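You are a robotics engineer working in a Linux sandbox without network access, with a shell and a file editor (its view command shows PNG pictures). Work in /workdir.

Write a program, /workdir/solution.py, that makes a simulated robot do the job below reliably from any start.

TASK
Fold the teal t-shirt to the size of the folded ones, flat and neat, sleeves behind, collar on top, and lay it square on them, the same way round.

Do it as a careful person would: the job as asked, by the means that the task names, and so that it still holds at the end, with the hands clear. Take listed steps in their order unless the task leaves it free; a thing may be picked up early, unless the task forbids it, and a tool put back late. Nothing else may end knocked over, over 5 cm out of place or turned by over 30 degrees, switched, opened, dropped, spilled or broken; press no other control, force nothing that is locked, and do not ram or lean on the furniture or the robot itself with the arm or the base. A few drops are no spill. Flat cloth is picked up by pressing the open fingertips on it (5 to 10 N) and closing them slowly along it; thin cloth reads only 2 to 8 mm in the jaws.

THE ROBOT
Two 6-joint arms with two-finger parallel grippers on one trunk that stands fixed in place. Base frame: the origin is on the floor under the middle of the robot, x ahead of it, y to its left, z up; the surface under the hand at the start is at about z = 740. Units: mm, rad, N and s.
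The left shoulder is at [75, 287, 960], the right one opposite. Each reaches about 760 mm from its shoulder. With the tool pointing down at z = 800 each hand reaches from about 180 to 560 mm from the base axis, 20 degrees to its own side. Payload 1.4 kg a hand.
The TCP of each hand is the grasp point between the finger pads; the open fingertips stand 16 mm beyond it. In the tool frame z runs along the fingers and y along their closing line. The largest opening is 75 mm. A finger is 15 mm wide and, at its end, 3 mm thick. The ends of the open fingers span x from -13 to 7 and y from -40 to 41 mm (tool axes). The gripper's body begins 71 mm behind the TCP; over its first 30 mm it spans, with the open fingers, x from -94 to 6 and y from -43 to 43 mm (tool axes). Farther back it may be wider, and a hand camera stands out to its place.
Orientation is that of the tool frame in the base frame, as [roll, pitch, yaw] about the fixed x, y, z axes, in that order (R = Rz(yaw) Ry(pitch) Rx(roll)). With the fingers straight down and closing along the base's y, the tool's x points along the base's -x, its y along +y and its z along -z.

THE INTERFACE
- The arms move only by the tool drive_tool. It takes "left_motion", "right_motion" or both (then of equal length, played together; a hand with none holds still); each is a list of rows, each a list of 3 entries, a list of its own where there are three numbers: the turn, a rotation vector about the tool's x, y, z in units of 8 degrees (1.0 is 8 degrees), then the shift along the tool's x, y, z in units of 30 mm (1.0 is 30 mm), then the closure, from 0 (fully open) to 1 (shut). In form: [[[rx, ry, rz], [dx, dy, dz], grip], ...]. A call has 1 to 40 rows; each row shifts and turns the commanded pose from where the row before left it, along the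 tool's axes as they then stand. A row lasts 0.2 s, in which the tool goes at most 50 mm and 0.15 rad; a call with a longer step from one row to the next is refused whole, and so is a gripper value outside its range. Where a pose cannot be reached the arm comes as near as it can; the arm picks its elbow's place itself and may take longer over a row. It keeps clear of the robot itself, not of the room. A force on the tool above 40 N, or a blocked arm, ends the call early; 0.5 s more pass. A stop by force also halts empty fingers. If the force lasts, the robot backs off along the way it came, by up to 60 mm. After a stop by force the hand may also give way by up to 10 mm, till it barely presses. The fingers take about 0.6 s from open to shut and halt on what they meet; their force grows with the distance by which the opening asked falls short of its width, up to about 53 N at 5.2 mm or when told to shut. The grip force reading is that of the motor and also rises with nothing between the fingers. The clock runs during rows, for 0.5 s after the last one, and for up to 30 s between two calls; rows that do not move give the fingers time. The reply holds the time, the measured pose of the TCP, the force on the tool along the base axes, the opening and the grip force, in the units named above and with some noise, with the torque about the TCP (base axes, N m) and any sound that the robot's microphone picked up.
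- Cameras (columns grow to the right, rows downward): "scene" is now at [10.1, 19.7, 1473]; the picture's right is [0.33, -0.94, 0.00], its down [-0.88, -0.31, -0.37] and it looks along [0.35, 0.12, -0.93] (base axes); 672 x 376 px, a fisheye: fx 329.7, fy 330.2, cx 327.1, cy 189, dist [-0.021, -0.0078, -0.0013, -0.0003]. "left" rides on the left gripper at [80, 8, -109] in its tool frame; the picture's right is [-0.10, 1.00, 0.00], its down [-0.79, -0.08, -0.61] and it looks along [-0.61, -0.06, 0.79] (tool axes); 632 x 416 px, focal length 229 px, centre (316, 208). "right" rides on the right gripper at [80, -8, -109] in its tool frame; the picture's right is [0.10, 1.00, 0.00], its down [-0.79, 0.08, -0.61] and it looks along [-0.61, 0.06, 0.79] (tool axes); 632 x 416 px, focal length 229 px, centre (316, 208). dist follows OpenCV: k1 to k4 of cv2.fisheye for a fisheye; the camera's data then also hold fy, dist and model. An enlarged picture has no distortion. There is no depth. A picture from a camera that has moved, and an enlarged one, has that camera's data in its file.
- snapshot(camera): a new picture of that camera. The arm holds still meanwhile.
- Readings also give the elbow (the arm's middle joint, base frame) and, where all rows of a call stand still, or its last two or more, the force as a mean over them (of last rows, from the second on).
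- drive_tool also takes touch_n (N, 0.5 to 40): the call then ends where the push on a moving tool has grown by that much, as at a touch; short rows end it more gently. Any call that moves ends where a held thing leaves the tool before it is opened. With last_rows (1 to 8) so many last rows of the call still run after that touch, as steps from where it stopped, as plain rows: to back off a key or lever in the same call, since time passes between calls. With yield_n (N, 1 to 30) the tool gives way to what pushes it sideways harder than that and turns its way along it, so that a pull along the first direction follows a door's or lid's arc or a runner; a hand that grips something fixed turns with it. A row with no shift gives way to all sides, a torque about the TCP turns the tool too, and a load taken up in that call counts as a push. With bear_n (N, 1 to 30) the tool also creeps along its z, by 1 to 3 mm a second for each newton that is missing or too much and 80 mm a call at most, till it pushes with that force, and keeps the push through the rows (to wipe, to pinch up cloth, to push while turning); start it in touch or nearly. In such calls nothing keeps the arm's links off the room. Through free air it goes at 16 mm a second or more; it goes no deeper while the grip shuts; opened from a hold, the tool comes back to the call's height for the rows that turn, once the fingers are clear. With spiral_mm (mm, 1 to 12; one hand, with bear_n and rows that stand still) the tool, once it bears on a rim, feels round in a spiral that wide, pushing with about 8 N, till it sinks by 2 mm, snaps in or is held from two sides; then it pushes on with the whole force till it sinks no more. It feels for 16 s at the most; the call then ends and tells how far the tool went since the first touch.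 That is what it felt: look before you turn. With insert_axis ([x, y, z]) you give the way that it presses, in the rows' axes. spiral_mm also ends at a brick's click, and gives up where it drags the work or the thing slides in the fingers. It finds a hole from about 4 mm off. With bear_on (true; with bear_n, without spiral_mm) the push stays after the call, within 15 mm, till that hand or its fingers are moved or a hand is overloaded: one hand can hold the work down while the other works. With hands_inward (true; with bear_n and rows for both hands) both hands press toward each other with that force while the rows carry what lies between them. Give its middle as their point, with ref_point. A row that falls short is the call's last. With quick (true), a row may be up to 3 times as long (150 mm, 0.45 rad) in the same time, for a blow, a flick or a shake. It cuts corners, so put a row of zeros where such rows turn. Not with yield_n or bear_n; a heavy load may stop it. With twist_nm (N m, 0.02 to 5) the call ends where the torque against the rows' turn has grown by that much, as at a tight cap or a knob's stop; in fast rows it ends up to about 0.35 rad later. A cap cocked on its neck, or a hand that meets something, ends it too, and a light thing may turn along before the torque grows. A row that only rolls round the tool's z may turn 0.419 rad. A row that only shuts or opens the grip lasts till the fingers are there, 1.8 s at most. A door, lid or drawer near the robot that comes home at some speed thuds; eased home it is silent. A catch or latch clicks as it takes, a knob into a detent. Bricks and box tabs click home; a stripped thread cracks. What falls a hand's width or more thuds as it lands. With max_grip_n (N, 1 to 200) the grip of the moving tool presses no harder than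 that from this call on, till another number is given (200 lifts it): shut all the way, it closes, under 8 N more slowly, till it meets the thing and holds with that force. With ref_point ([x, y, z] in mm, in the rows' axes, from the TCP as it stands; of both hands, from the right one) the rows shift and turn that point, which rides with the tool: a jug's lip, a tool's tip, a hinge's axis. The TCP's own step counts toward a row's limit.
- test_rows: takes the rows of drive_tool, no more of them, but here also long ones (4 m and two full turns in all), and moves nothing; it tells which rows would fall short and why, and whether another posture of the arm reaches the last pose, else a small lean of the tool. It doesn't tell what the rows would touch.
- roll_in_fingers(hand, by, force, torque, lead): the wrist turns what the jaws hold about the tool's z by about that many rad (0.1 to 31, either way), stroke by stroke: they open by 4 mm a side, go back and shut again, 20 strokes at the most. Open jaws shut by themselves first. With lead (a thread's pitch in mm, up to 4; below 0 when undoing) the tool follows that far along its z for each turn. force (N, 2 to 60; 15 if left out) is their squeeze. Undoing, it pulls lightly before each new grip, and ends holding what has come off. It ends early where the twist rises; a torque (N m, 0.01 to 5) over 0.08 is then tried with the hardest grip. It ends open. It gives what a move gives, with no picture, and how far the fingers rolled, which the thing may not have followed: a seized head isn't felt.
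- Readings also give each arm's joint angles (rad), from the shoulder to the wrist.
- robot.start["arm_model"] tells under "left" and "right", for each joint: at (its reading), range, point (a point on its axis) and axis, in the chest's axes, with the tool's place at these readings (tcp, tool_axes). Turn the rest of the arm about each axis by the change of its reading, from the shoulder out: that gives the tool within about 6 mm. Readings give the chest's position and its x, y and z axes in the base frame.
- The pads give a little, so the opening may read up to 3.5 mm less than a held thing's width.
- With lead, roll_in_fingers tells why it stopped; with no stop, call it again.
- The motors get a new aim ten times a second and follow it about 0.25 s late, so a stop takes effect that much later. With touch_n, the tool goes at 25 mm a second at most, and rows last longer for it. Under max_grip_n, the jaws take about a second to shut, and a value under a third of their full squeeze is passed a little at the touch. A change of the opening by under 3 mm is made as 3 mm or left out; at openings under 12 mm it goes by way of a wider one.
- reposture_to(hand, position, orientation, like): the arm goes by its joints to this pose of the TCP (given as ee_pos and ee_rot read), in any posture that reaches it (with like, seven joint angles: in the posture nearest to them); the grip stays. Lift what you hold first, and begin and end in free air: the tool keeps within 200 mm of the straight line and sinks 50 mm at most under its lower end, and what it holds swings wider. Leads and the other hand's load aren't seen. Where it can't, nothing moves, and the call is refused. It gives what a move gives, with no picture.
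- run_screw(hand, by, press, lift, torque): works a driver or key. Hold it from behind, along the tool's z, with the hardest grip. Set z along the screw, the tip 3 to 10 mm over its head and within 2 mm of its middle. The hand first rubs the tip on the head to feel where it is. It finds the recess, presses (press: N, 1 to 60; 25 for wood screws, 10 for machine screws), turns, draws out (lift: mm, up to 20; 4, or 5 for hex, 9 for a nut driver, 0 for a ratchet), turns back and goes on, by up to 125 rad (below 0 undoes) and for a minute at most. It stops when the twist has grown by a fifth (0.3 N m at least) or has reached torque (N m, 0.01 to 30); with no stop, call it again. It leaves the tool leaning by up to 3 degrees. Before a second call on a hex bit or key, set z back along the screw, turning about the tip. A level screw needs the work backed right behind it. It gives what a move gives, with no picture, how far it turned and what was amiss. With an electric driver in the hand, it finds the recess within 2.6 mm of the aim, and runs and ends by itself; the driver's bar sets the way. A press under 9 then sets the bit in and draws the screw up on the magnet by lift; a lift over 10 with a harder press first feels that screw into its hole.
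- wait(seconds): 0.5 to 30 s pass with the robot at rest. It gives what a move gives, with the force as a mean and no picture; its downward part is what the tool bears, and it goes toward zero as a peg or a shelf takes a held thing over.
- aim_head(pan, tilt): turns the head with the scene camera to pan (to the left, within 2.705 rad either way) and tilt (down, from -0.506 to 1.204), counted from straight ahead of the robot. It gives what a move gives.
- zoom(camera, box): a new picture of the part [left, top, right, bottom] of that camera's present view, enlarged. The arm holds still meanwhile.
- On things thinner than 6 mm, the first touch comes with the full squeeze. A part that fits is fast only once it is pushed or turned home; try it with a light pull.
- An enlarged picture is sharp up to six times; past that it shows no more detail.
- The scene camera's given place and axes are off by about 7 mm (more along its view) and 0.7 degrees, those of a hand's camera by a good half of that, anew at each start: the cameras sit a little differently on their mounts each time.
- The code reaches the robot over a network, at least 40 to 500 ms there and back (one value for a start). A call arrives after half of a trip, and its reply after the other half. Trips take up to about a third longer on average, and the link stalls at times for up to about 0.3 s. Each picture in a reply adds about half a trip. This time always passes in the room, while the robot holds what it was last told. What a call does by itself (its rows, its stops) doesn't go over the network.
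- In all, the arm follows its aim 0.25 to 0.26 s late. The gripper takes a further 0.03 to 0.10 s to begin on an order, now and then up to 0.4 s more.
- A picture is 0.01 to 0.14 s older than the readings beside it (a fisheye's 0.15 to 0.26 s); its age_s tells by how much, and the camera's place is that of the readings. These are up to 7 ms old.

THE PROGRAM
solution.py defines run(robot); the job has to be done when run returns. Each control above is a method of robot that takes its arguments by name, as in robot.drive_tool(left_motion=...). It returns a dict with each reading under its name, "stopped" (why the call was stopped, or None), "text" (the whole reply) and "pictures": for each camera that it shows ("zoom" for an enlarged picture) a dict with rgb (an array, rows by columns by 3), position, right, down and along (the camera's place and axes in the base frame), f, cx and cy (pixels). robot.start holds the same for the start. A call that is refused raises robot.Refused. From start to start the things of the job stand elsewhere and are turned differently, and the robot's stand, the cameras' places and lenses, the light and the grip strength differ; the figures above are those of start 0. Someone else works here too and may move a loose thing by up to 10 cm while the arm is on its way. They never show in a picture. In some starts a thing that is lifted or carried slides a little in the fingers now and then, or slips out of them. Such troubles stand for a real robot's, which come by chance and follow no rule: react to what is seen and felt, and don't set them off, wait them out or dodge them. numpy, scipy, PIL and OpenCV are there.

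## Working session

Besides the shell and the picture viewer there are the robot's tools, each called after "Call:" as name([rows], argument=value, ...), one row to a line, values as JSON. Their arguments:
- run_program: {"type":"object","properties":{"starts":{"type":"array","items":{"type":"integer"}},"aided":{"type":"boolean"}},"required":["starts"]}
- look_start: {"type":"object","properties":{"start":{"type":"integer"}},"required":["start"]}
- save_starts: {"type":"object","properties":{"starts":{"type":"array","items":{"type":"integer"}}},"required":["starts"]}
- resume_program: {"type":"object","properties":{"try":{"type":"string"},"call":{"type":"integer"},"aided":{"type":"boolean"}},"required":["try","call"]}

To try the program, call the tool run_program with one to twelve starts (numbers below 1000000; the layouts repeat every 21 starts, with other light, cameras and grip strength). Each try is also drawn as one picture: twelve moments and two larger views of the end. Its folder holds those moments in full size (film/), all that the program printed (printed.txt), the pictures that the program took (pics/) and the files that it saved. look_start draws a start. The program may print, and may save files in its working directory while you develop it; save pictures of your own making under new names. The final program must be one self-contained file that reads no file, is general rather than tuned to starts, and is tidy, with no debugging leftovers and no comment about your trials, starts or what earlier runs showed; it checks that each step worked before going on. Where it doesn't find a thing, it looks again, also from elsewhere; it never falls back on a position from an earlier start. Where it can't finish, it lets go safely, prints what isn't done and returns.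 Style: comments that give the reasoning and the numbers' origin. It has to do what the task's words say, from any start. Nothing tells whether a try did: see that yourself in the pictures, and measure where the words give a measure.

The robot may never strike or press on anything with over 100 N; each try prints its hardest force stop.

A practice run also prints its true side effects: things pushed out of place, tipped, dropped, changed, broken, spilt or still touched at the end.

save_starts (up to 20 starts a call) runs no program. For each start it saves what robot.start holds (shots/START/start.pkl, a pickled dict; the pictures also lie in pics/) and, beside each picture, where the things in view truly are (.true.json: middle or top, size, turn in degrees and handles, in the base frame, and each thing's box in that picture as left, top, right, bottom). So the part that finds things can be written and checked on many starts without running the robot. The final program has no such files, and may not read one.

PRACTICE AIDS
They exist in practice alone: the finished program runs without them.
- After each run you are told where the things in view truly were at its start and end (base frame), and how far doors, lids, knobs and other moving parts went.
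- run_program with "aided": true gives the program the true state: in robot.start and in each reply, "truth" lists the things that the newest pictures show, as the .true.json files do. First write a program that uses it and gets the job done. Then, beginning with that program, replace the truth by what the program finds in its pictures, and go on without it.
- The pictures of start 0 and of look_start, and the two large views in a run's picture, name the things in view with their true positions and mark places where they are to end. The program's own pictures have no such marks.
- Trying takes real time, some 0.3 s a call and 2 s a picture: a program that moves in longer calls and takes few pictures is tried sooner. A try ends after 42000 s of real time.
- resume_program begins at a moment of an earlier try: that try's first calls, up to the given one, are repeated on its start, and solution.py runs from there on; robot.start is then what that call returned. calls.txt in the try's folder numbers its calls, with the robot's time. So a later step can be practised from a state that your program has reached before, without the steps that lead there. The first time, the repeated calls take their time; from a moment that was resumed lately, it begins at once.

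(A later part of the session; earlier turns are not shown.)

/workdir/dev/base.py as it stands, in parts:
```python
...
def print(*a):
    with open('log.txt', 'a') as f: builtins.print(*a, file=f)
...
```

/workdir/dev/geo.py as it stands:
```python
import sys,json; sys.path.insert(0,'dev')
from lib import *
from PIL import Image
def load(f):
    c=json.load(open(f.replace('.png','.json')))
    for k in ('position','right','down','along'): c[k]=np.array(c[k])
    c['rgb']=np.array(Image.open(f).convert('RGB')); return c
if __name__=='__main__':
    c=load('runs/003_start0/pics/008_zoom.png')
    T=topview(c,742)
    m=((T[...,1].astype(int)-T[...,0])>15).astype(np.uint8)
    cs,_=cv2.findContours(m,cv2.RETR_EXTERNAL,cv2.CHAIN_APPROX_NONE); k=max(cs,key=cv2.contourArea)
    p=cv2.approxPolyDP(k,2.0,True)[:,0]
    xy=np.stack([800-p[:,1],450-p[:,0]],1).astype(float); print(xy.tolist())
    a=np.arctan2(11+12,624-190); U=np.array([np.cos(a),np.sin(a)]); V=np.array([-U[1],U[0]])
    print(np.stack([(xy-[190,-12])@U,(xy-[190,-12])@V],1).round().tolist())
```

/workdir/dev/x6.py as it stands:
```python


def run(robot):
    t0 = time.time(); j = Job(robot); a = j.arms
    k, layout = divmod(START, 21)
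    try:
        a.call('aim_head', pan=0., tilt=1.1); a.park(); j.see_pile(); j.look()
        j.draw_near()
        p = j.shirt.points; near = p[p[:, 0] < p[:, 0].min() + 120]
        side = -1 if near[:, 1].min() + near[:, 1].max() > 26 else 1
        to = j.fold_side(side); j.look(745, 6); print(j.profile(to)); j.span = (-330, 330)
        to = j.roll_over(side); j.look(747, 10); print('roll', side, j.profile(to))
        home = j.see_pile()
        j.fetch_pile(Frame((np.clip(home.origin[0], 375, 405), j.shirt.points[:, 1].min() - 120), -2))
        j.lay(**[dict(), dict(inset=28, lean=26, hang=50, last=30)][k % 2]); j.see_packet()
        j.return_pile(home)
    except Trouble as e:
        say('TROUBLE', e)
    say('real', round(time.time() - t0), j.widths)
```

View /workdir/pics/sheet.png

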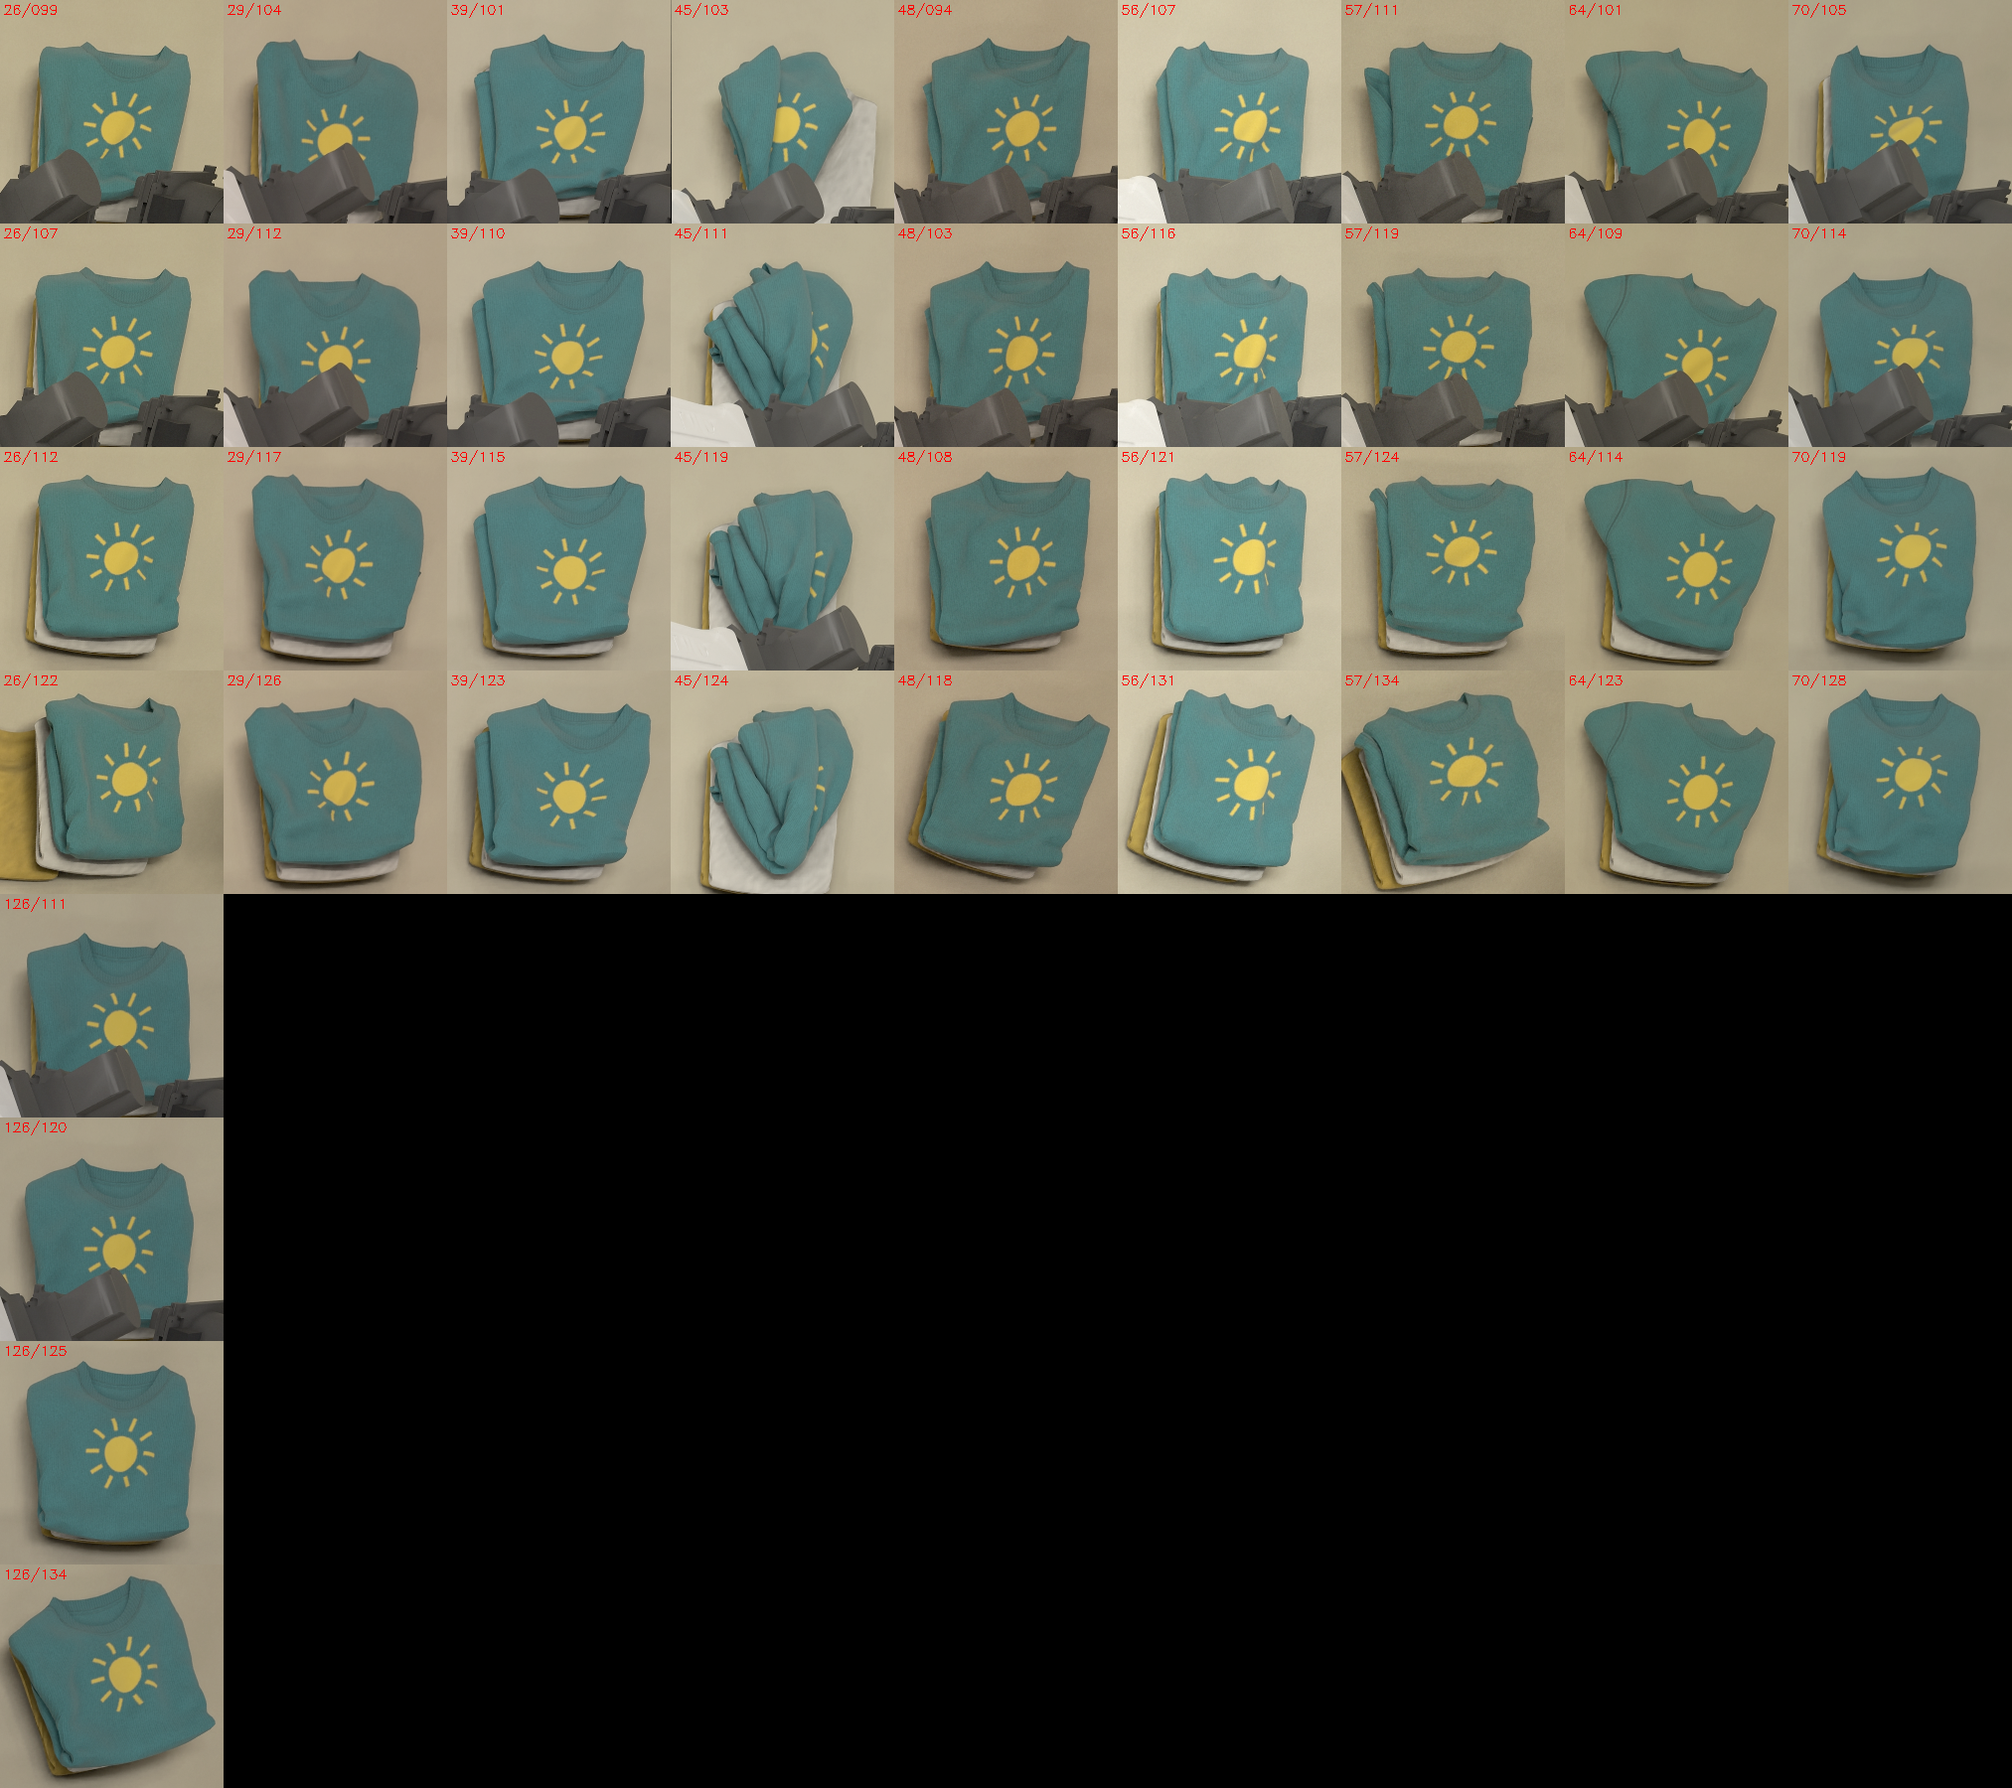

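```bash
cd /workdir; for s in 26 29 39 45 48 56 57 64 70 126; do echo "== $s"; awk '/strip/{f=1} f' runs/022_start$s/log.txt | grep -E "strip|landed|PINCH|crept|packet|!|laid" | head -9 | cut -c1-230; done
```

```text
== 26
  strip [206.9  29.3   0. ] -1.6 u -4 435 v -83:83 -86:86 -88:89 -88:88 -83:84 sun [[304.6   2. ]]
   landed left [ 3.  -4.2  5.7] [-92.4  27.2   0.4] [-91.6  26.    0. ]
   landed right [-1.9  5.5  5. ] [89.6 26.4  0. ] [88.4 26.   0. ]
    ! stopped in row 11 (right hand): the held thing left the tool; the commanded pose is now the measured one
[70 t=157] PINCH | l 412,69,753 a-93,29,1 e0,0,0 r0,0,0 F-1,3,10 w4.8 | r 405,-21,752 a90,28,-1 e0,0,0 r0,0,0 F2,-2,12 w5.3
   crept [  3.8 -11.2   0.4] [ 5.2 10.1  0.4]
[76 t=173] laid | l 280,-125,807 a-94,30,35 e-4,0,-5 r1,1,-1 F0,-1,3 w4.5 | r 273,-244,807 a86,30,-35 e-4,2,-6 r0,1,1 F2,-1,0 w4.8
  packet top 121.0 bottom -91.0 far [-106.   97.] mid [-101.   89.] near [-69.  88.] sun [[  9. -13.]]
[83 t=188] laid | l 280,-134,807 a-94,30,35 e-3,1,-5 r1,1,-1 F0,0,2 w4.5 | r 271,-253,807 a86,30,-34 e-4,2,-4 r0,1,1 F2,-1,-1 w4.8
== 29
  strip [263.  -29.7   0. ] 0.9 u -3 443 v -85:90 -87:86 -90:88 -91:92 -89:90 sun [[307.5  -5.1]]
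   landed left [-0.9 -0.4  2.3] [-88.   25.8   0.1] [-89.1  26.    0. ]
   landed right [-0.1 -0.5  7.8] [91.4 25.9 -0.2] [90.9 26.   0. ]
    ! stopped in row 10 (left hand): the held thing left the tool; the commanded pose is now the measured one
[77 t=168] PINCH | l 471,37,749 a-88,25,1 e0,0,0 r0,0,0 F-3,6,8 w4.3 | r 471,-88,753 a91,26,-0 e0,0,0 r0,0,0 F-4,-7,7 w3.4
   crept [4.6 4.  0.1] [ 2.1  1.1 -1.8]
[83 t=184] laid | l 323,-179,810 a-91,32,35 e-5,-16,5 r-3,-0,-2 F-1,1,1 w4.3 | r 320,-303,806 a89,30,-35 e-4,11,-4 r2,1,1 F-0,1,-1 w3.1
  packet top 133.0 bottom -43.0 far [-118.   96.] mid [-118.   90.] near [-108.   86.] sun []
[90 t=198] laid | l 322,-167,809 a-91,32,35 e-4,-14,5 r-4,0,-2 F-0,0,0 w4.0 | r 319,-292,806 a89,30,-36 e-4,11,-4 r2,0,1 F0,0,-1 w3.1
== 39
  strip [209.1  23.1   0. ] 1.8 u -17 429 v -97:90 -96:90 -83:87 -84:82 -85:80 sun [[290.3  -2.5]]
   landed left [1.1 0.2 9.1] [-88.5  26.8   0.1] [-88.2  26.    0. ]
   landed right [-2.9  1.7 -1.6] [92.4 25.5  0.8] [91.8 26.   0. ]
[72 t=164] PINCH | l 403,85,755 a-89,27,1 e0,0,0 r0,0,0 F-1,2,11 w5.0 | r 404,-19,745 a93,27,-0 e0,0,0 r0,0,0 F-1,-1,11 w5.5
   crept [ 3.4 -4.6 -0.9] [5.  8.4 0.1]
[78 t=181] laid | l 278,-133,805 a-92,29,35 e-3,6,-15 r2,0,-1 F1,1,1 w4.8 | r 274,-261,804 a89,29,-35 e-11,-1,-4 r-1,2,1 F0,-1,2 w4.8
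  packet top 123.0 bottom -94.0 far [-118.  108.] mid [-117.  103.] near [-97.  91.] sun [[ -7. -22.]]
[85 t=196] laid | l 278,-130,803 a-92,28,35 e-4,5,-14 r3,0,-1 F0,-0,2 w4.8 | r 274,-259,804 a89,29,-35 e-9,0,-2 r-1,2,1 F0,-1,2 w4.8
  packet top 123.0 bottom -93.0 far [-116.  114.] mid [-113.  111.] near [-92.  95.] sun [[ -8. -16.]]
== 45
  strip [210.2  28.4   0. ] 1.1 u -9 437 v -97:89 -86:86 -83:85 -89:82 -76:80 sun [[304.2   7.4]]
   landed left [-4.4  5.8  4.1] [-89.2  21.4  -0.7] [-88.9  22.    0. ]
   landed right [ 3.7 -3.   9.3] [91.1 21.9 -0.3] [91.1 22.   0. ]
    ! stopped in row 10 (left hand): the held thing left the tool; the commanded pose is now the measured one
[69 t=161] PINCH | l 407,106,750 a-89,20,-0 e0,0,0 r0,0,0 F-1,6,9 w4.2 | r 414,-34,750 a91,21,-0 e0,0,0 r0,0,0 F-0,-8,8 w0.0
   crept [ 3.2  4.4 -1. ] [ 0.3 -1.6 -6. ]
   landed right [ 3.7 -6.4 26.1] [91.  20.4 -1.7] [91.1 22.   0. ]
    ! stopped in row 13 (right hand): the held thing left the tool; the commanded pose is now the measured one
[78 t=178] PINCH | r 402,-46,753 a90,15,0 e0,0,0 r0,0,0 F-0,-4,11 w1.7
== 48
  strip [207.   29.8   0. ] -2.4 u -4 446 v -94:95 -95:95 -95:93 -89:88 -82:86 sun [[309.8 -12.3]]
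   landed left [ 0.9  0.4 10.3] [-92.1  22.8  -0.1] [-92.4  22.    0. ]
   landed right [-1.1 -0.8  5.3] [88.5 21.3  0.1] [87.6 22.   0. ]
[68 t=137] PINCH | l 424,86,757 a-92,24,1 e0,0,0 r0,0,0 F-4,3,10 w4.3 | r 416,-47,753 a88,22,-1 e0,0,0 r0,0,0 F1,-1,11 w6.5
   crept [ 5.5 -6.7 -0.4] [5.4 4.8 0.4]
[74 t=153] laid | l 293,-121,807 a-92,27,34 e2,-2,-6 r0,-1,-1 F1,1,1 w4.1 | r 289,-273,805 a89,27,-35 e-9,-1,-4 r0,2,1 F-1,-0,2 w5.9
  packet top 122.0 bottom -95.0 far [-110.  110.] mid [-106.  105.] near [-96.  94.] sun [[ -2. -24.]]
[81 t=167] laid | l 292,-119,807 a-92,27,34 e0,-2,-6 r0,-0,-1 F2,0,1 w4.1 | r 288,-273,805 a88,27,-35 e-6,-1,-3 r-0,2,1 F-1,-1,2 w5.9
  packet top 118.0 bottom -96.0 far [-110.  108.] mid [-107.  104.] near [-97.  96.] sun []
== 56
  strip [200.  -36.2   0. ] 0.2 u -0 434 v -88:97 -90:89 -91:90 -91:91 -90:92 sun [[299.1  -3.6]]
   landed left [-2.6 -2.3  2.9] [-89.5  22.   -0.5] [-89.8  22.    0. ]
   landed right [-0.4  2.7  3. ] [90.8 22.2 -0.1] [90.2 22.   0. ]
    ! stopped in row 11 (left hand): the held thing left the tool; the commanded pose is now the measured one
    ! stopped in row 1 (left hand): the held thing left the tool; the commanded pose is now the measured one
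    ! stopped in row 1 (right hand): the held thing left the tool; the commanded pose is now the measured one
[80 t=177] PINCH | l 398,28,750 a-88,23,0 e0,0,0 r0,0,0 F3,2,9 w4.9 | r 401,-100,751 a90,23,-1 e0,0,0 r0,0,0 F-3,-4,9 w6.4
   crept [ 4.7 -2.6  0.4] [5.7 1.5 0.9]
[86 t=194] laid | l 289,-176,808 a-91,27,35 e-2,-4,1 r-1,0,-1 F2,0,1 w4.8 | r 287,-317,807 a89,26,-36 e-2,4,-6 r1,0,1 F-0,-1,1 w6.1
== 57
  strip [228.2  12.6   0. ] 3.8 u -11 433 v -94:88 -82:87 -81:82 -83:80 -77:76 sun [[303.8   6.2]]
   landed left [ 2.4 -1.2  2.7] [-86.4  22.3   0.5] [-86.2  22.    0. ]
   landed right [ 0.3  2.4 -3.8] [94.3 22.2  0.1] [93.8 22.   0. ]
[83 t=187] PINCH | l 424,82,750 a-87,23,1 e0,0,0 r0,0,0 F-4,6,11 w6.4 | r 428,-32,743 a94,22,-0 e0,0,0 r0,0,0 F2,-2,9 w4.8
   crept [ 3.  -3.2  0.3] [ 0.9  0.1 -0.3]
[89 t=204] laid | l 295,-138,808 a-89,28,36 e-1,-5,-1 r-1,-0,-1 F0,2,4 w5.0 | r 297,-262,806 a91,27,-36 e-1,3,-5 r1,0,2 F2,-1,0 w4.5
  packet top 125.0 bottom -70.0 far [-106.  117.] mid [-106.  108.] near [-90.  98.] sun []
[96 t=218] laid | l 295,-142,808 a-89,27,35 e-0,-5,-0 r-1,-1,-1 F0,-0,3 w5.0 | r 298,-266,806 a91,27,-36 e1,4,-5 r1,-0,2 F1,-0,-1 w4.5
  packet top 120.0 bottom -57.0 far [-112.  106.] mid [-112.   96.] near [-96.  91.] sun []
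== 64
  strip [197.9 -37.8   0. ] 1.5 u -10 424 v -84:84 -83:85 -84:82 -85:85 -84:88 sun [[293.6  -5.3]]
   landed left [ 2.7 -4.7  9.9] [-89.2  27.4   0.9] [-88.5  26.    0. ]
   landed right [ 7.3 -3.8 11.9] [90.9 26.3 -1.5] [91.5 26.   0. ]
[75 t=153] PINCH | l 387,17,754 a-89,27,1 e0,0,0 r0,0,0 F-4,8,8 w1.9 | r 388,-95,759 a92,26,-1 e0,0,0 r0,0,0 F-1,-7,7 w6.2
   crept [ 2.  -0.7 -2.6] [-4.5 -2.  -0.3]
[81 t=169] laid | l 288,-178,805 a-95,29,35 e-1,-2,-5 r1,-0,-1 F-0,1,1 w1.6 | r 280,-298,806 a86,30,-35 e0,6,-6 r2,1,2 F1,-2,-1 w5.9
  packet top 124.0 bottom -42.0 far [-107.  137.] mid [-104.  107.] near [-81.  67.] sun []
[88 t=182] laid | l 289,-170,805 a-95,29,35 e-1,-2,-5 r1,0,-0 F-0,-2,2 w1.6 | r 280,-289,805 a86,30,-35 e-2,6,-6 r2,1,3 F1,-0,1 w5.9
  packet top 124.0 bottom -58.0 far [-120.  137.] mid [-110.  109.] near [-75.  75.] sun []
== 70
  strip [293.5 -24.5   0. ] -1.9 u -4 430 v -88:74 -82:89 -80:80 -81:91 -76:72 sun [[304.5 -12.1]]
   landed left [-2.5 -3.3 -1.9] [-92.5  26.2  -0.1] [-91.9  26.    0. ]
   landed right [ 1.   4.  -3.7] [88.4 26.5 -0.2] [88.1 26.   0. ]
    ! stopped in row 13 (left hand): the held thing left the tool; the commanded pose is now the measured one
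[76 t=182] PINCH | l 491,17,745 a-93,27,1 e0,0,0 r0,0,0 F-2,4,9 w3.4 | r 487,-75,744 a88,28,0 e0,0,0 r0,0,0 F2,-3,8 w6.5
   crept [ 6.  -3.  -0.5] [1.9 3.4 0.6]
[82 t=199] laid | l 323,-171,805 a-92,29,35 e-3,-1,-5 r0,0,-1 F0,2,2 w3.0 | r 322,-281,806 a89,30,-35 e-2,3,-3 r0,0,1 F-0,-1,2 w6.1
  packet top 122.0 bottom -100.0 far [-101.   84.] mid [-101.   85.] near [-96.  85.] sun []
[89 t=214] laid | l 325,-168,807 a-91,30,35 e-1,-5,-3 r-0,0,-1 F1,1,2 w3.0 | r 324,-277,806 a88,30,-36 e-2,2,-5 r-0,0,1 F2,-2,0 w6.1
== 126
  strip [203.8  16.8   0. ] 2.0 u -5 443 v -111:97 -90:97 -93:95 -92:90 -90:86 sun [[314.1  -1.5]]
   landed left [0.7 1.8 7.3] [-87.7  21.9   0.1] [-88.  22.   0.]
   landed right [0.5 2.9 2.4] [91.9 22.2 -0.1] [92. 22.  0.]
[82 t=167] PINCH | l 414,93,754 a-88,23,1 e0,0,0 r0,0,0 F-1,2,11 w6.4 | r 417,-39,749 a92,23,-1 e0,0,0 r0,0,0 F-2,-3,9 w6.2
   crept [ 7.  -6.5 -0.3] [ 4.6  5.1 -0.3]
[88 t=183] laid | l 294,-127,806 a-92,26,35 e-6,1,-3 r1,1,-1 F1,0,1 w6.1 | r 291,-281,805 a89,27,-35 e-7,0,-4 r-0,2,1 F1,-1,0 w5.9
  packet top 123.0 bottom -59.0 far [-110.  106.] mid [-113.   98.] near [-114.   88.] sun []
[95 t=197] laid | l 294,-115,807 a-92,26,35 e-6,3,-5 r1,1,-1 F0,-0,2 w6.1 | r 290,-268,805 a89,26,-35 e-8,-1,-4 r-1,2,0 F2,-1,0 w5.9
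  packet top 120.0 bottom -102.0 far [-104.  121.] mid [-104.  116.] near [-99. 104.] sun []
```

```bash
cd /workdir; grep -h "left the tool\|slid in\|slipp" runs/0{15,16,17,18,19,20,21,22}*/log.txt | sort | uniq -c; grep -B1 "left the tool" runs/0{15,16,17,18,19,20,21,22}*/log.txt | grep -v "left the tool" | grep -v "^--" | cut -c1-60; tail -5 runs/022_start39/log.txt; tail -3 runs/022_start39/calls.txt; sed -n 80,112p runs/022_start39/calls.txt | cut -c1-100
```

```text
      7     ! stopped in row 1 (left hand): the held thing left the tool; the commanded pose is now the measured one
      1     ! stopped in row 1 (right hand): the held thing left the tool; the commanded pose is now the measured one
      9     ! stopped in row 10 (left hand): the held thing left the tool; the commanded pose is now the measured one
      7     ! stopped in row 11 (left hand): the held thing left the tool; the commanded pose is now the measured one
      3     ! stopped in row 11 (right hand): the held thing left the tool; the commanded pose is now the measured one
      2     ! stopped in row 12 (left hand): the held thing left the tool; the commanded pose is now the measured one
      3     ! stopped in row 13 (left hand): the held thing left the tool; the commanded pose is now the measured one
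      2     ! stopped in row 13 (right hand): the held thing left the tool; the commanded pose is now the measured one
      1     ! stopped in row 2 (left hand): the held thing left the tool; the commanded pose is now the measured one
      1     ! stopped in row 2 (right hand): the held thing left the tool; the commanded pose is now the measured one
      1     ! stopped in row 7 (left hand): the held thing left the tool; the commanded pose is now the measured one
      1     ! stopped in row 7 (right hand): the held thing left the tool; the commanded pose is now the measured one
      1     ! stopped in row 9 (left hand): the held thing left the tool; the commanded pose is now the measured one
      2     ! stopped in row 9 (right hand): the held thing left the tool; the commanded pose is now the measured one
runs/017_start0/log.txt-    ! stops so far: 7, the hardest a
runs/017_start0/log.txt-    ! stops so far: 11, the hardest 
runs/017_start12/log.txt-    ! stops so far: 1
runs/017_start12/log.txt-    ! stops so far: 1
runs/017_start12/log.txt-    ! stops so far: 1
runs/017_start12/log.txt-    ! stops so far: 1
runs/017_start16/log.txt-[11 t=24] pinch | l 555,239,742 a3,
runs/018_start0/log.txt-[16 t=33] pinch | l 506,238,752 a3,-
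runs/018_start1/log.txt-[15 t=41] pinch | r 531,-178,748 a2,
runs/018_start1/log.txt-[56 t=142] pinch | l 413,34,753 a-90
runs/018_start1/log.txt-[57 t=144] pinch | l 413,33,753 a-90
runs/018_start13/log.txt-[31 t=67] pinch | l 253,-39,752 a5,
runs/018_start13/log.txt-[32 t=68] pinch | l 253,-39,752 a5,
runs/018_start16/log.txt-[38 t=92] pinch | l 608,106,750 a4,
runs/018_start17/log.txt-[34 t=68] pinch | l 271,-36,747 a1,
runs/019_start11/log.txt-[32 t=69] pinch | l 246,-59,754 a1,
runs/019_start16/log.txt-[45 t=106] pinch | l 616,119,751 a-
runs/019_start16/log.txt-[46 t=108] pinch | l 617,119,751 a-
runs/020_start116/log.txt-[32 t=83] pinch | l 265,-51,756 a1
runs/020_start116/log.txt-[72 t=170] pinch | l 429,35,756 a-
runs/020_start75/log.txt-[10 t=19] pinch | l 238,-114,744 a2
runs/020_start84/log.txt-[64 t=142] pinch | l 407,59,760 a-9
runs/020_start84/log.txt-[65 t=143] pinch | l 409,57,760 a-9
runs/020_start97/log.txt-[32 t=70] pinch | l 260,-23,747 a4,
runs/020_start97/log.txt-[33 t=71] pinch | l 259,-24,748 a4,
runs/020_start97/log.txt-[74 t=157] pinch | l 407,1,756 a-93
runs/021_start75/log.txt-[10 t=19] pinch | l 237,-114,744 a2
runs/022_start115/log.txt-[30 t=71] pinch | l 365,-13,750 a1
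runs/022_start139/log.txt-[75 t=160] pinch | l 390,37,759 a-
runs/022_start26/log.txt-[69 t=154] pinch | l 412,71,755 a-9
runs/022_start29/log.txt-[76 t=166] pinch | l 470,36,751 a-8
runs/022_start39/log.txt-[36 t=84] pinch | r 212,75,755 a3,-
runs/022_start39/log.txt-[44 t=106] pinch | l 554,96,750 a4,
runs/022_start45/log.txt-[68 t=153] pinch | l 407,104,751 a-
runs/022_start45/log.txt-[77 t=171] pinch | r 402,-46,754 a9
runs/022_start56/log.txt-[77 t=171] pinch | l 397,29,752 a-8
runs/022_start56/log.txt-[78 t=172] pinch | l 397,29,752 a-8
runs/022_start56/log.txt-[79 t=174] pinch | l 398,28,752 a-8
runs/022_start57/log.txt-[9 t=20] pinch | r 260,79,748 a2,-3
runs/022_start57/log.txt-[33 t=82] pinch | r 275,16,748 a0,-
runs/022_start70/log.txt-[75 t=180] pinch | l 491,17,746 a-9
   goal [ 413.8 -376.   751. ]
  packet top 135.0 bottom -89.0 far [-119.  115.] mid [-113.  110.] near [-98.  94.] sun [[  6. -17.]]
  pile now [ 298.9 -358.8   -9. ] miss [13.8 -1.1 -0.9] fit 1.5
  return -13 -19 6
real 1969 [3.1, 3.6, 4.0, 3.1, 5.0, 5.5]
110 253.3 s drive_tool
111 256.1 s drive_tool
112 256.4 s zoom
80 184.8 s drive_tool
81 188.0 s drive_tool
82 189.4 s drive_tool
83 192.5 s drive_tool
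84 195.5 s drive_tool
85 196.5 s drive_tool
86 196.8 s zoom
87 198.7 s drive_tool
88 200.6 s drive_tool
89 206.5 s drive_tool
90 206.8 s zoom
91 212.9 s drive_tool
92 214.5 s drive_tool
93 216.2 s drive_tool
94 221.2 s drive_tool
95 223.0 s drive_tool
96 228.2 s drive_tool
97 228.5 s zoom
98 231.8 s drive_tool
99 233.3 s drive_tool
100 235.1 s drive_tool
101 237.7 s drive_tool
102 239.5 s drive_tool
103 242.3 s drive_tool
104 242.6 s zoom
105 245.4 s drive_tool
106 247.0 s drive_tool
107 248.8 s drive_tool
108 250.4 s drive_tool
109 251.5 s drive_tool
110 253.3 s drive_tool
111 256.1 s drive_tool
112 256.4 s zoom
```

```bash
cd /workdir; cat shots/0/pics/000_scene.true.json | python3 -c "import json,sys; d=json.load(sys.stdin); [print(t) for t in d['things']]; print({k:v for k,v in d.items() if k!='things'})"; ls runs/022_start126/film; cat runs/022_start126/printed.txt; python3 dev/packets.py 020 -2 2 0.75 6
```

```text
{'name': 'teal t-shirt', 'centre': [421.0, 0.0, 742.0], 'corners': [[181.0, 154.0, 742.0], [199.0, -178.0, 742.0], [549.0, -246.0, 743.0], [523.0, 258.0, 743.0]], 'top_z': 748.0, 'own_corners': [[199.0, -178.0, 742.0], [181.0, 154.0, 742.0], [523.0, 258.0, 743.0], [549.0, -246.0, 743.0]], 'lies_open': 1.0, 'neck': [624.0, 11.0, 742.0], 'box': [301, 83, 486, 261]}
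{'name': 'folded white t-shirt', 'centre': [336.0, -409.0, 771.0], 'size': [189.0, 229.0, 21.0], 'yaw': -73.0, 'tilt': 0, 'foot_top_z': [761.0, 782.0], 'box': [496, 189, 566, 278]}
{'name': 'folded yellow t-shirt', 'centre': [346.0, -398.0, 750.0], 'size': [189.0, 229.0, 21.0], 'yaw': -75.0, 'tilt': 0, 'foot_top_z': [738.0, 762.0], 'box': [493, 189, 535, 272]}
{'time_s': 0.0}
00_0s.png
01_20s.png
02_44s.png
03_67s.png
04_85s.png
05_105s.png
06_111s.png
07_130s.png
08_149s.png
09_186s.png
10_227s.png
11_257s.png
real 1916 [3.2, 2.9, 3.4, 3.0, 6.4, 6.2]
(900, 1350, 3)
```

View /workdir/runs/022_start126/film.png

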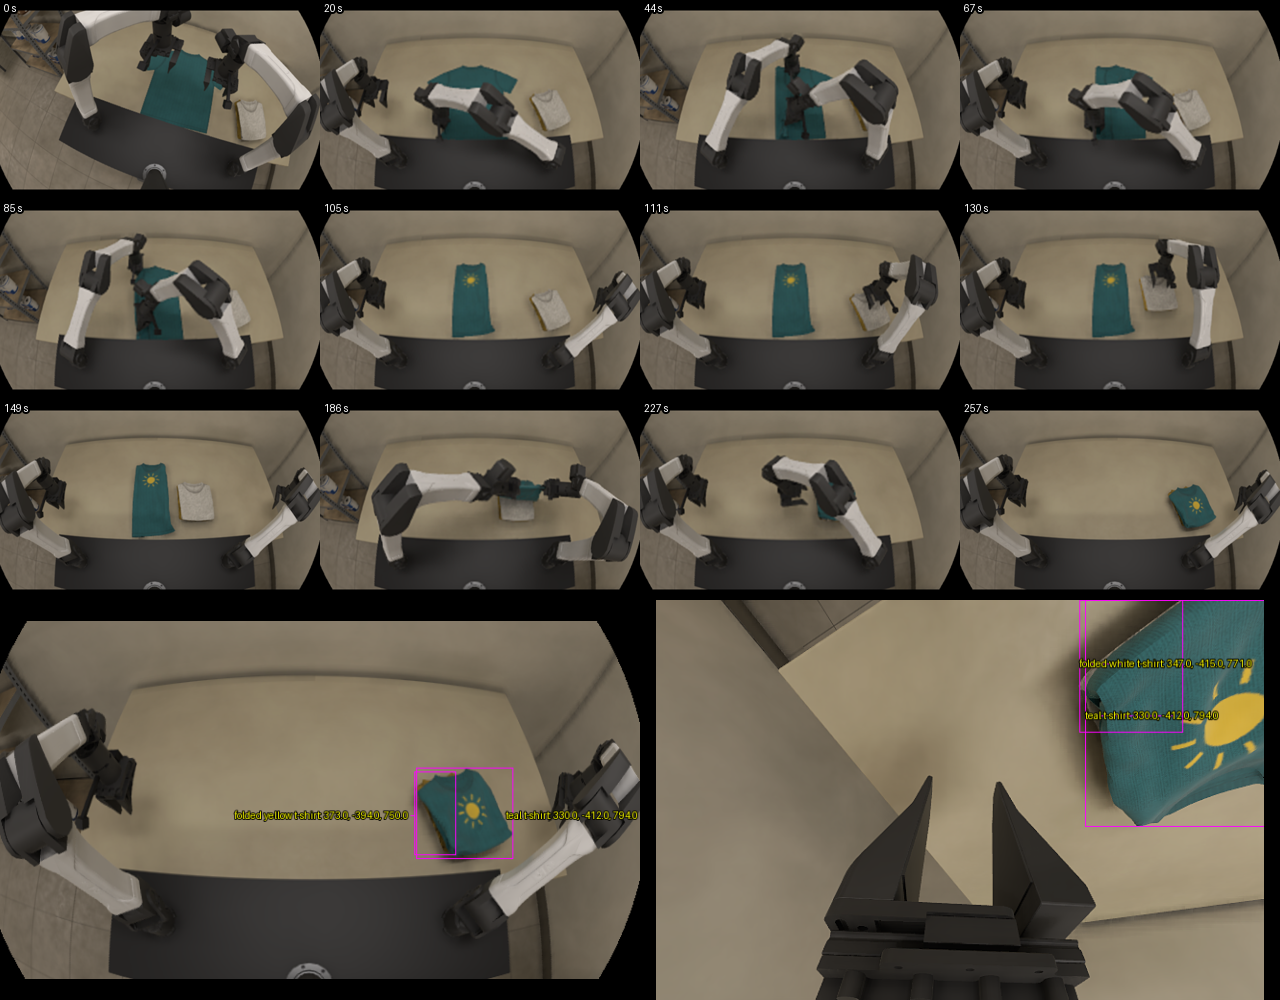

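```bash
cd /workdir
cp dev/job.py dev/job_F1.py; cp dev/base.py dev/base_F1.py; awk '/def fold_hem|def cross|def fold_up/{f=1} f' runs/015_start58/solution.py | head -50; cat dev/coll.py | head -40; sed -n 1,60p dev/kin.py
```

```text
    def fold_hem(self, lift=200., pull=90., y=-20., high=45, sweep=60, inset=8):
        a = self.arms
        f, length, width = self.strip_frame()
        print('  strip', f.origin, f.angle, length, width)
        half = width / 2 - 22
        self.pinch({h: (f.at(inset, SIDE[h] * half), (f.angle - SIDE[h] * 90, 25, 0)) for h in HANDS}, z=CLOTH + 2)
        to = Frame((245, y), 0)
        start = {h: a.planned(h)[0] for h in HANDS}; half = np.linalg.norm(start['left'] - start['right']) / 2
        want = {h: (-SIDE[h] * 90, 25, 0) for h in HANDS}
        end = length - 70 - pull
        up = {h: [(start[h] + (to.at(0, SIDE[h] * half, CLOTH + 20) - start[h]) * t + UP * 15 * np.sin(np.pi * t), want[h], 0) for t in np.linspace(0, 1, 6)[1:]]
                 + [(to.at(0, SIDE[h] * half, CLOTH + 20 + (lift - 20) * t), want[h], 0) for t in np.linspace(0, 1, 11)[1:]] for h in HANDS}
        a.follow(up, tag='up'); a.show('up')
        self.look()
        over = {h: [(to.at(end * np.sin(t), SIDE[h] * half, CLOTH + high + (lift - high) * np.cos(t)), want[h], 0) for t in np.linspace(0, np.pi / 2, 20)[1:]] for h in HANDS}
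        a.follow(over, tag='over'); a.settle({h: (over[h][-1][0], a.planned(h)[1]) for h in HANDS}, tries=1); a.show('over')
        for h in HANDS: a.call('snapshot', camera=h)
        away = {h: [(a.planned(h)[0] + to.u * sweep * t - UP * 10 * t, want[h], 30) for t in (0, *np.linspace(.1, 1, 7))] + [(a.planned(h)[0] + to.u * sweep + UP * 50 * t, want[h], 30) for t in (.5, 1)] for h in HANDS}
        a.follow(away, tag='away'); a.show('away')
        a.park()
        return to


def run(robot):
    t0 = time.time(); j = Job(robot); a = j.arms
    a.call('aim_head', pan=0., tilt=1.1); a.park(); j.look()
    p = j.shirt.points; near = p[p[:, 0] < p[:, 0].min() + 120]
    side = -1 if near[:, 1].min() + near[:, 1].max() > 0 else 1
    for s in (side, -side):
        to = Frame((245, s * 25), 0)
        j.fold_side(s, to); j.look(); j.profile(to); j.span = (-300, 300)
    to = j.fold_hem(pull={0: 90, 1: 110, 2: 70}[START // 21]); j.look(); j.profile(to, range(100, 400, 50))
    say('real', round(time.time() - t0), j.widths)
import sys,pickle; sys.path.insert(0,'dev')
from lib import *
from scipy.optimize import minimize
def balls(h,P,R):
    (az,q1,q3,q4,side,roll),m=ik(h,P,R); er=np.array([np.cos(az),np.sin(az),0]); ez=np.array([0,0,1.])
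    d=lambda a:np.sin(a)*er+np.cos(a)*ez
    S=BASE[h]+20*er; E=S+264*d(q1); E2=E+60*d(q1+q3-np.pi/2); W=E2+245*d(q1+q3); p=q1+q3+q4; Y=W+74*d(p)
    t=lambda *v:P+R@np.array(v,float)
    seg=lambda A,B,n:np.array([A+(B-A)*k for k in np.linspace(0,1,n)])
    return [seg(S,E,8),seg(E2,W,8),seg(W,Y,3),seg(Y,Y+65*d(p-np.pi/2),3),seg(Y,t(-44,0,-110),3),
            np.array([t(x,y,-88) for x in (-75,-44,-12) for y in (-25,25)]),np.array([t(80,8 if h=='left' else -8,-115)]),np.array([t(-3,y,z) for y in (-36,36) for z in (8,-20,-50)])]
if __name__=='__main__':
    np.set_printoptions(precision=1)
    cmd,out=pickle.load(open('runs/007_start0/coll.pkl','rb'))
    D=[];y=[]
    for p,r in out[200:]:
        if r.startswith('every'): lab=0
        elif 'other arm' in r and ('no clear' in r or 'another' in r): lab=1
        else: continue
        Dm=np.full((8,8),1e9)
        for t in (1,.9,.8,.7):
            A,B=[balls(h,cmd[h][0]+(p[h][0]-cmd[h][0])*t,slerp(cmd[h][1],p[h][1],t)) for h in H]
            Dm=np.minimum(Dm,[[np.linalg.norm(a[:,None]-b[None],axis=-1).min() for b in B] for a in A])
        D.append(Dm); y.append(lab)
    D=np.array(D);y=np.array(y); print(len(y),y.mean())
    r0=np.array([45,40,45,40,40,25,22,10.])
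    cl=lambda r:(D-r[:,None]-r[None]).min((1,2))
    f=lambda r:np.logaddexp(0,(2*y-1)*cl(r)/4).sum()+((r-r0)**2).sum()/200
    r=minimize(f,r0,method='Powell').x; c=cl(r); print(r,((c<0)!=y).mean(),np.sort(c[y==1])[-8:],np.sort(c[y==0])[:8])
    D=[];y=[]
    for p,rr in out[:200]:
        lab=0 if rr.startswith('every') else 1
        if lab and 'no clear' not in rr: continue
        A=balls('right',*p['right'])
        D.append([np.hypot(np.maximum(a[:,0]-167,0),np.maximum(a[:,2]-852,0)+np.maximum(822-a[:,2],0)).min() for a in A]); y.append(lab)
    D=np.array(D);y=np.array(y); c=(D-r).min(1); print(y.mean(),((c<0)!=y).mean(),np.sort(c[y==1])[-8:],np.sort(c[y==0])[:8])
    for k in np.argsort(-c*y)[:6]: print(D[k]-r)
import numpy as np, pickle
from scipy.spatial.transform import Rotation as Rot
d=pickle.load(open('/workdir/shots/0/start.pkl','rb'))
M=d['arm_model']
def fk(h,q,allpts=False):
    m=M[h]; R=np.eye(3); t=np.zeros(3); pts=[]
    for i in range(7):
        a=np.array(m['axis'][i]); p=np.array(m['point'][i])
        pts.append(R@p+t+[0,0,960])
        if not a.any(): continue
        Ri=Rot.from_rotvec(a/np.linalg.norm(a)*(q[i]-m['at'][i])).as_matrix()
        t=R@(p-Ri@p)+t; R=R@Ri
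    P=R@np.array(m['tcp'])+t+[0,0,960]; Q=R@np.array(m['tool_axes']).T
    return (P,Q,pts) if allpts else (P,Q)
if __name__=='__main__':
    np.set_printoptions(precision=2,suppress=True)
    for h in ['left','right']:
        for q in ([0,0,0,np.pi/2,np.pi/2,np.pi/2,0],[0,np.pi/2,0,0,0,np.pi/2,0],[0,0,0,0,0,np.pi/2,0]):
            P,Q,pts=fk(h,q,True); print(h,q); print(P); print(Q); print(np.array(pts))
```

```bash
cd /workdir; python3 dev/ends.py 015 6 0.7 '[-1]' 750 '(200,200)'
```

```text
(279, 1674, 3)
```

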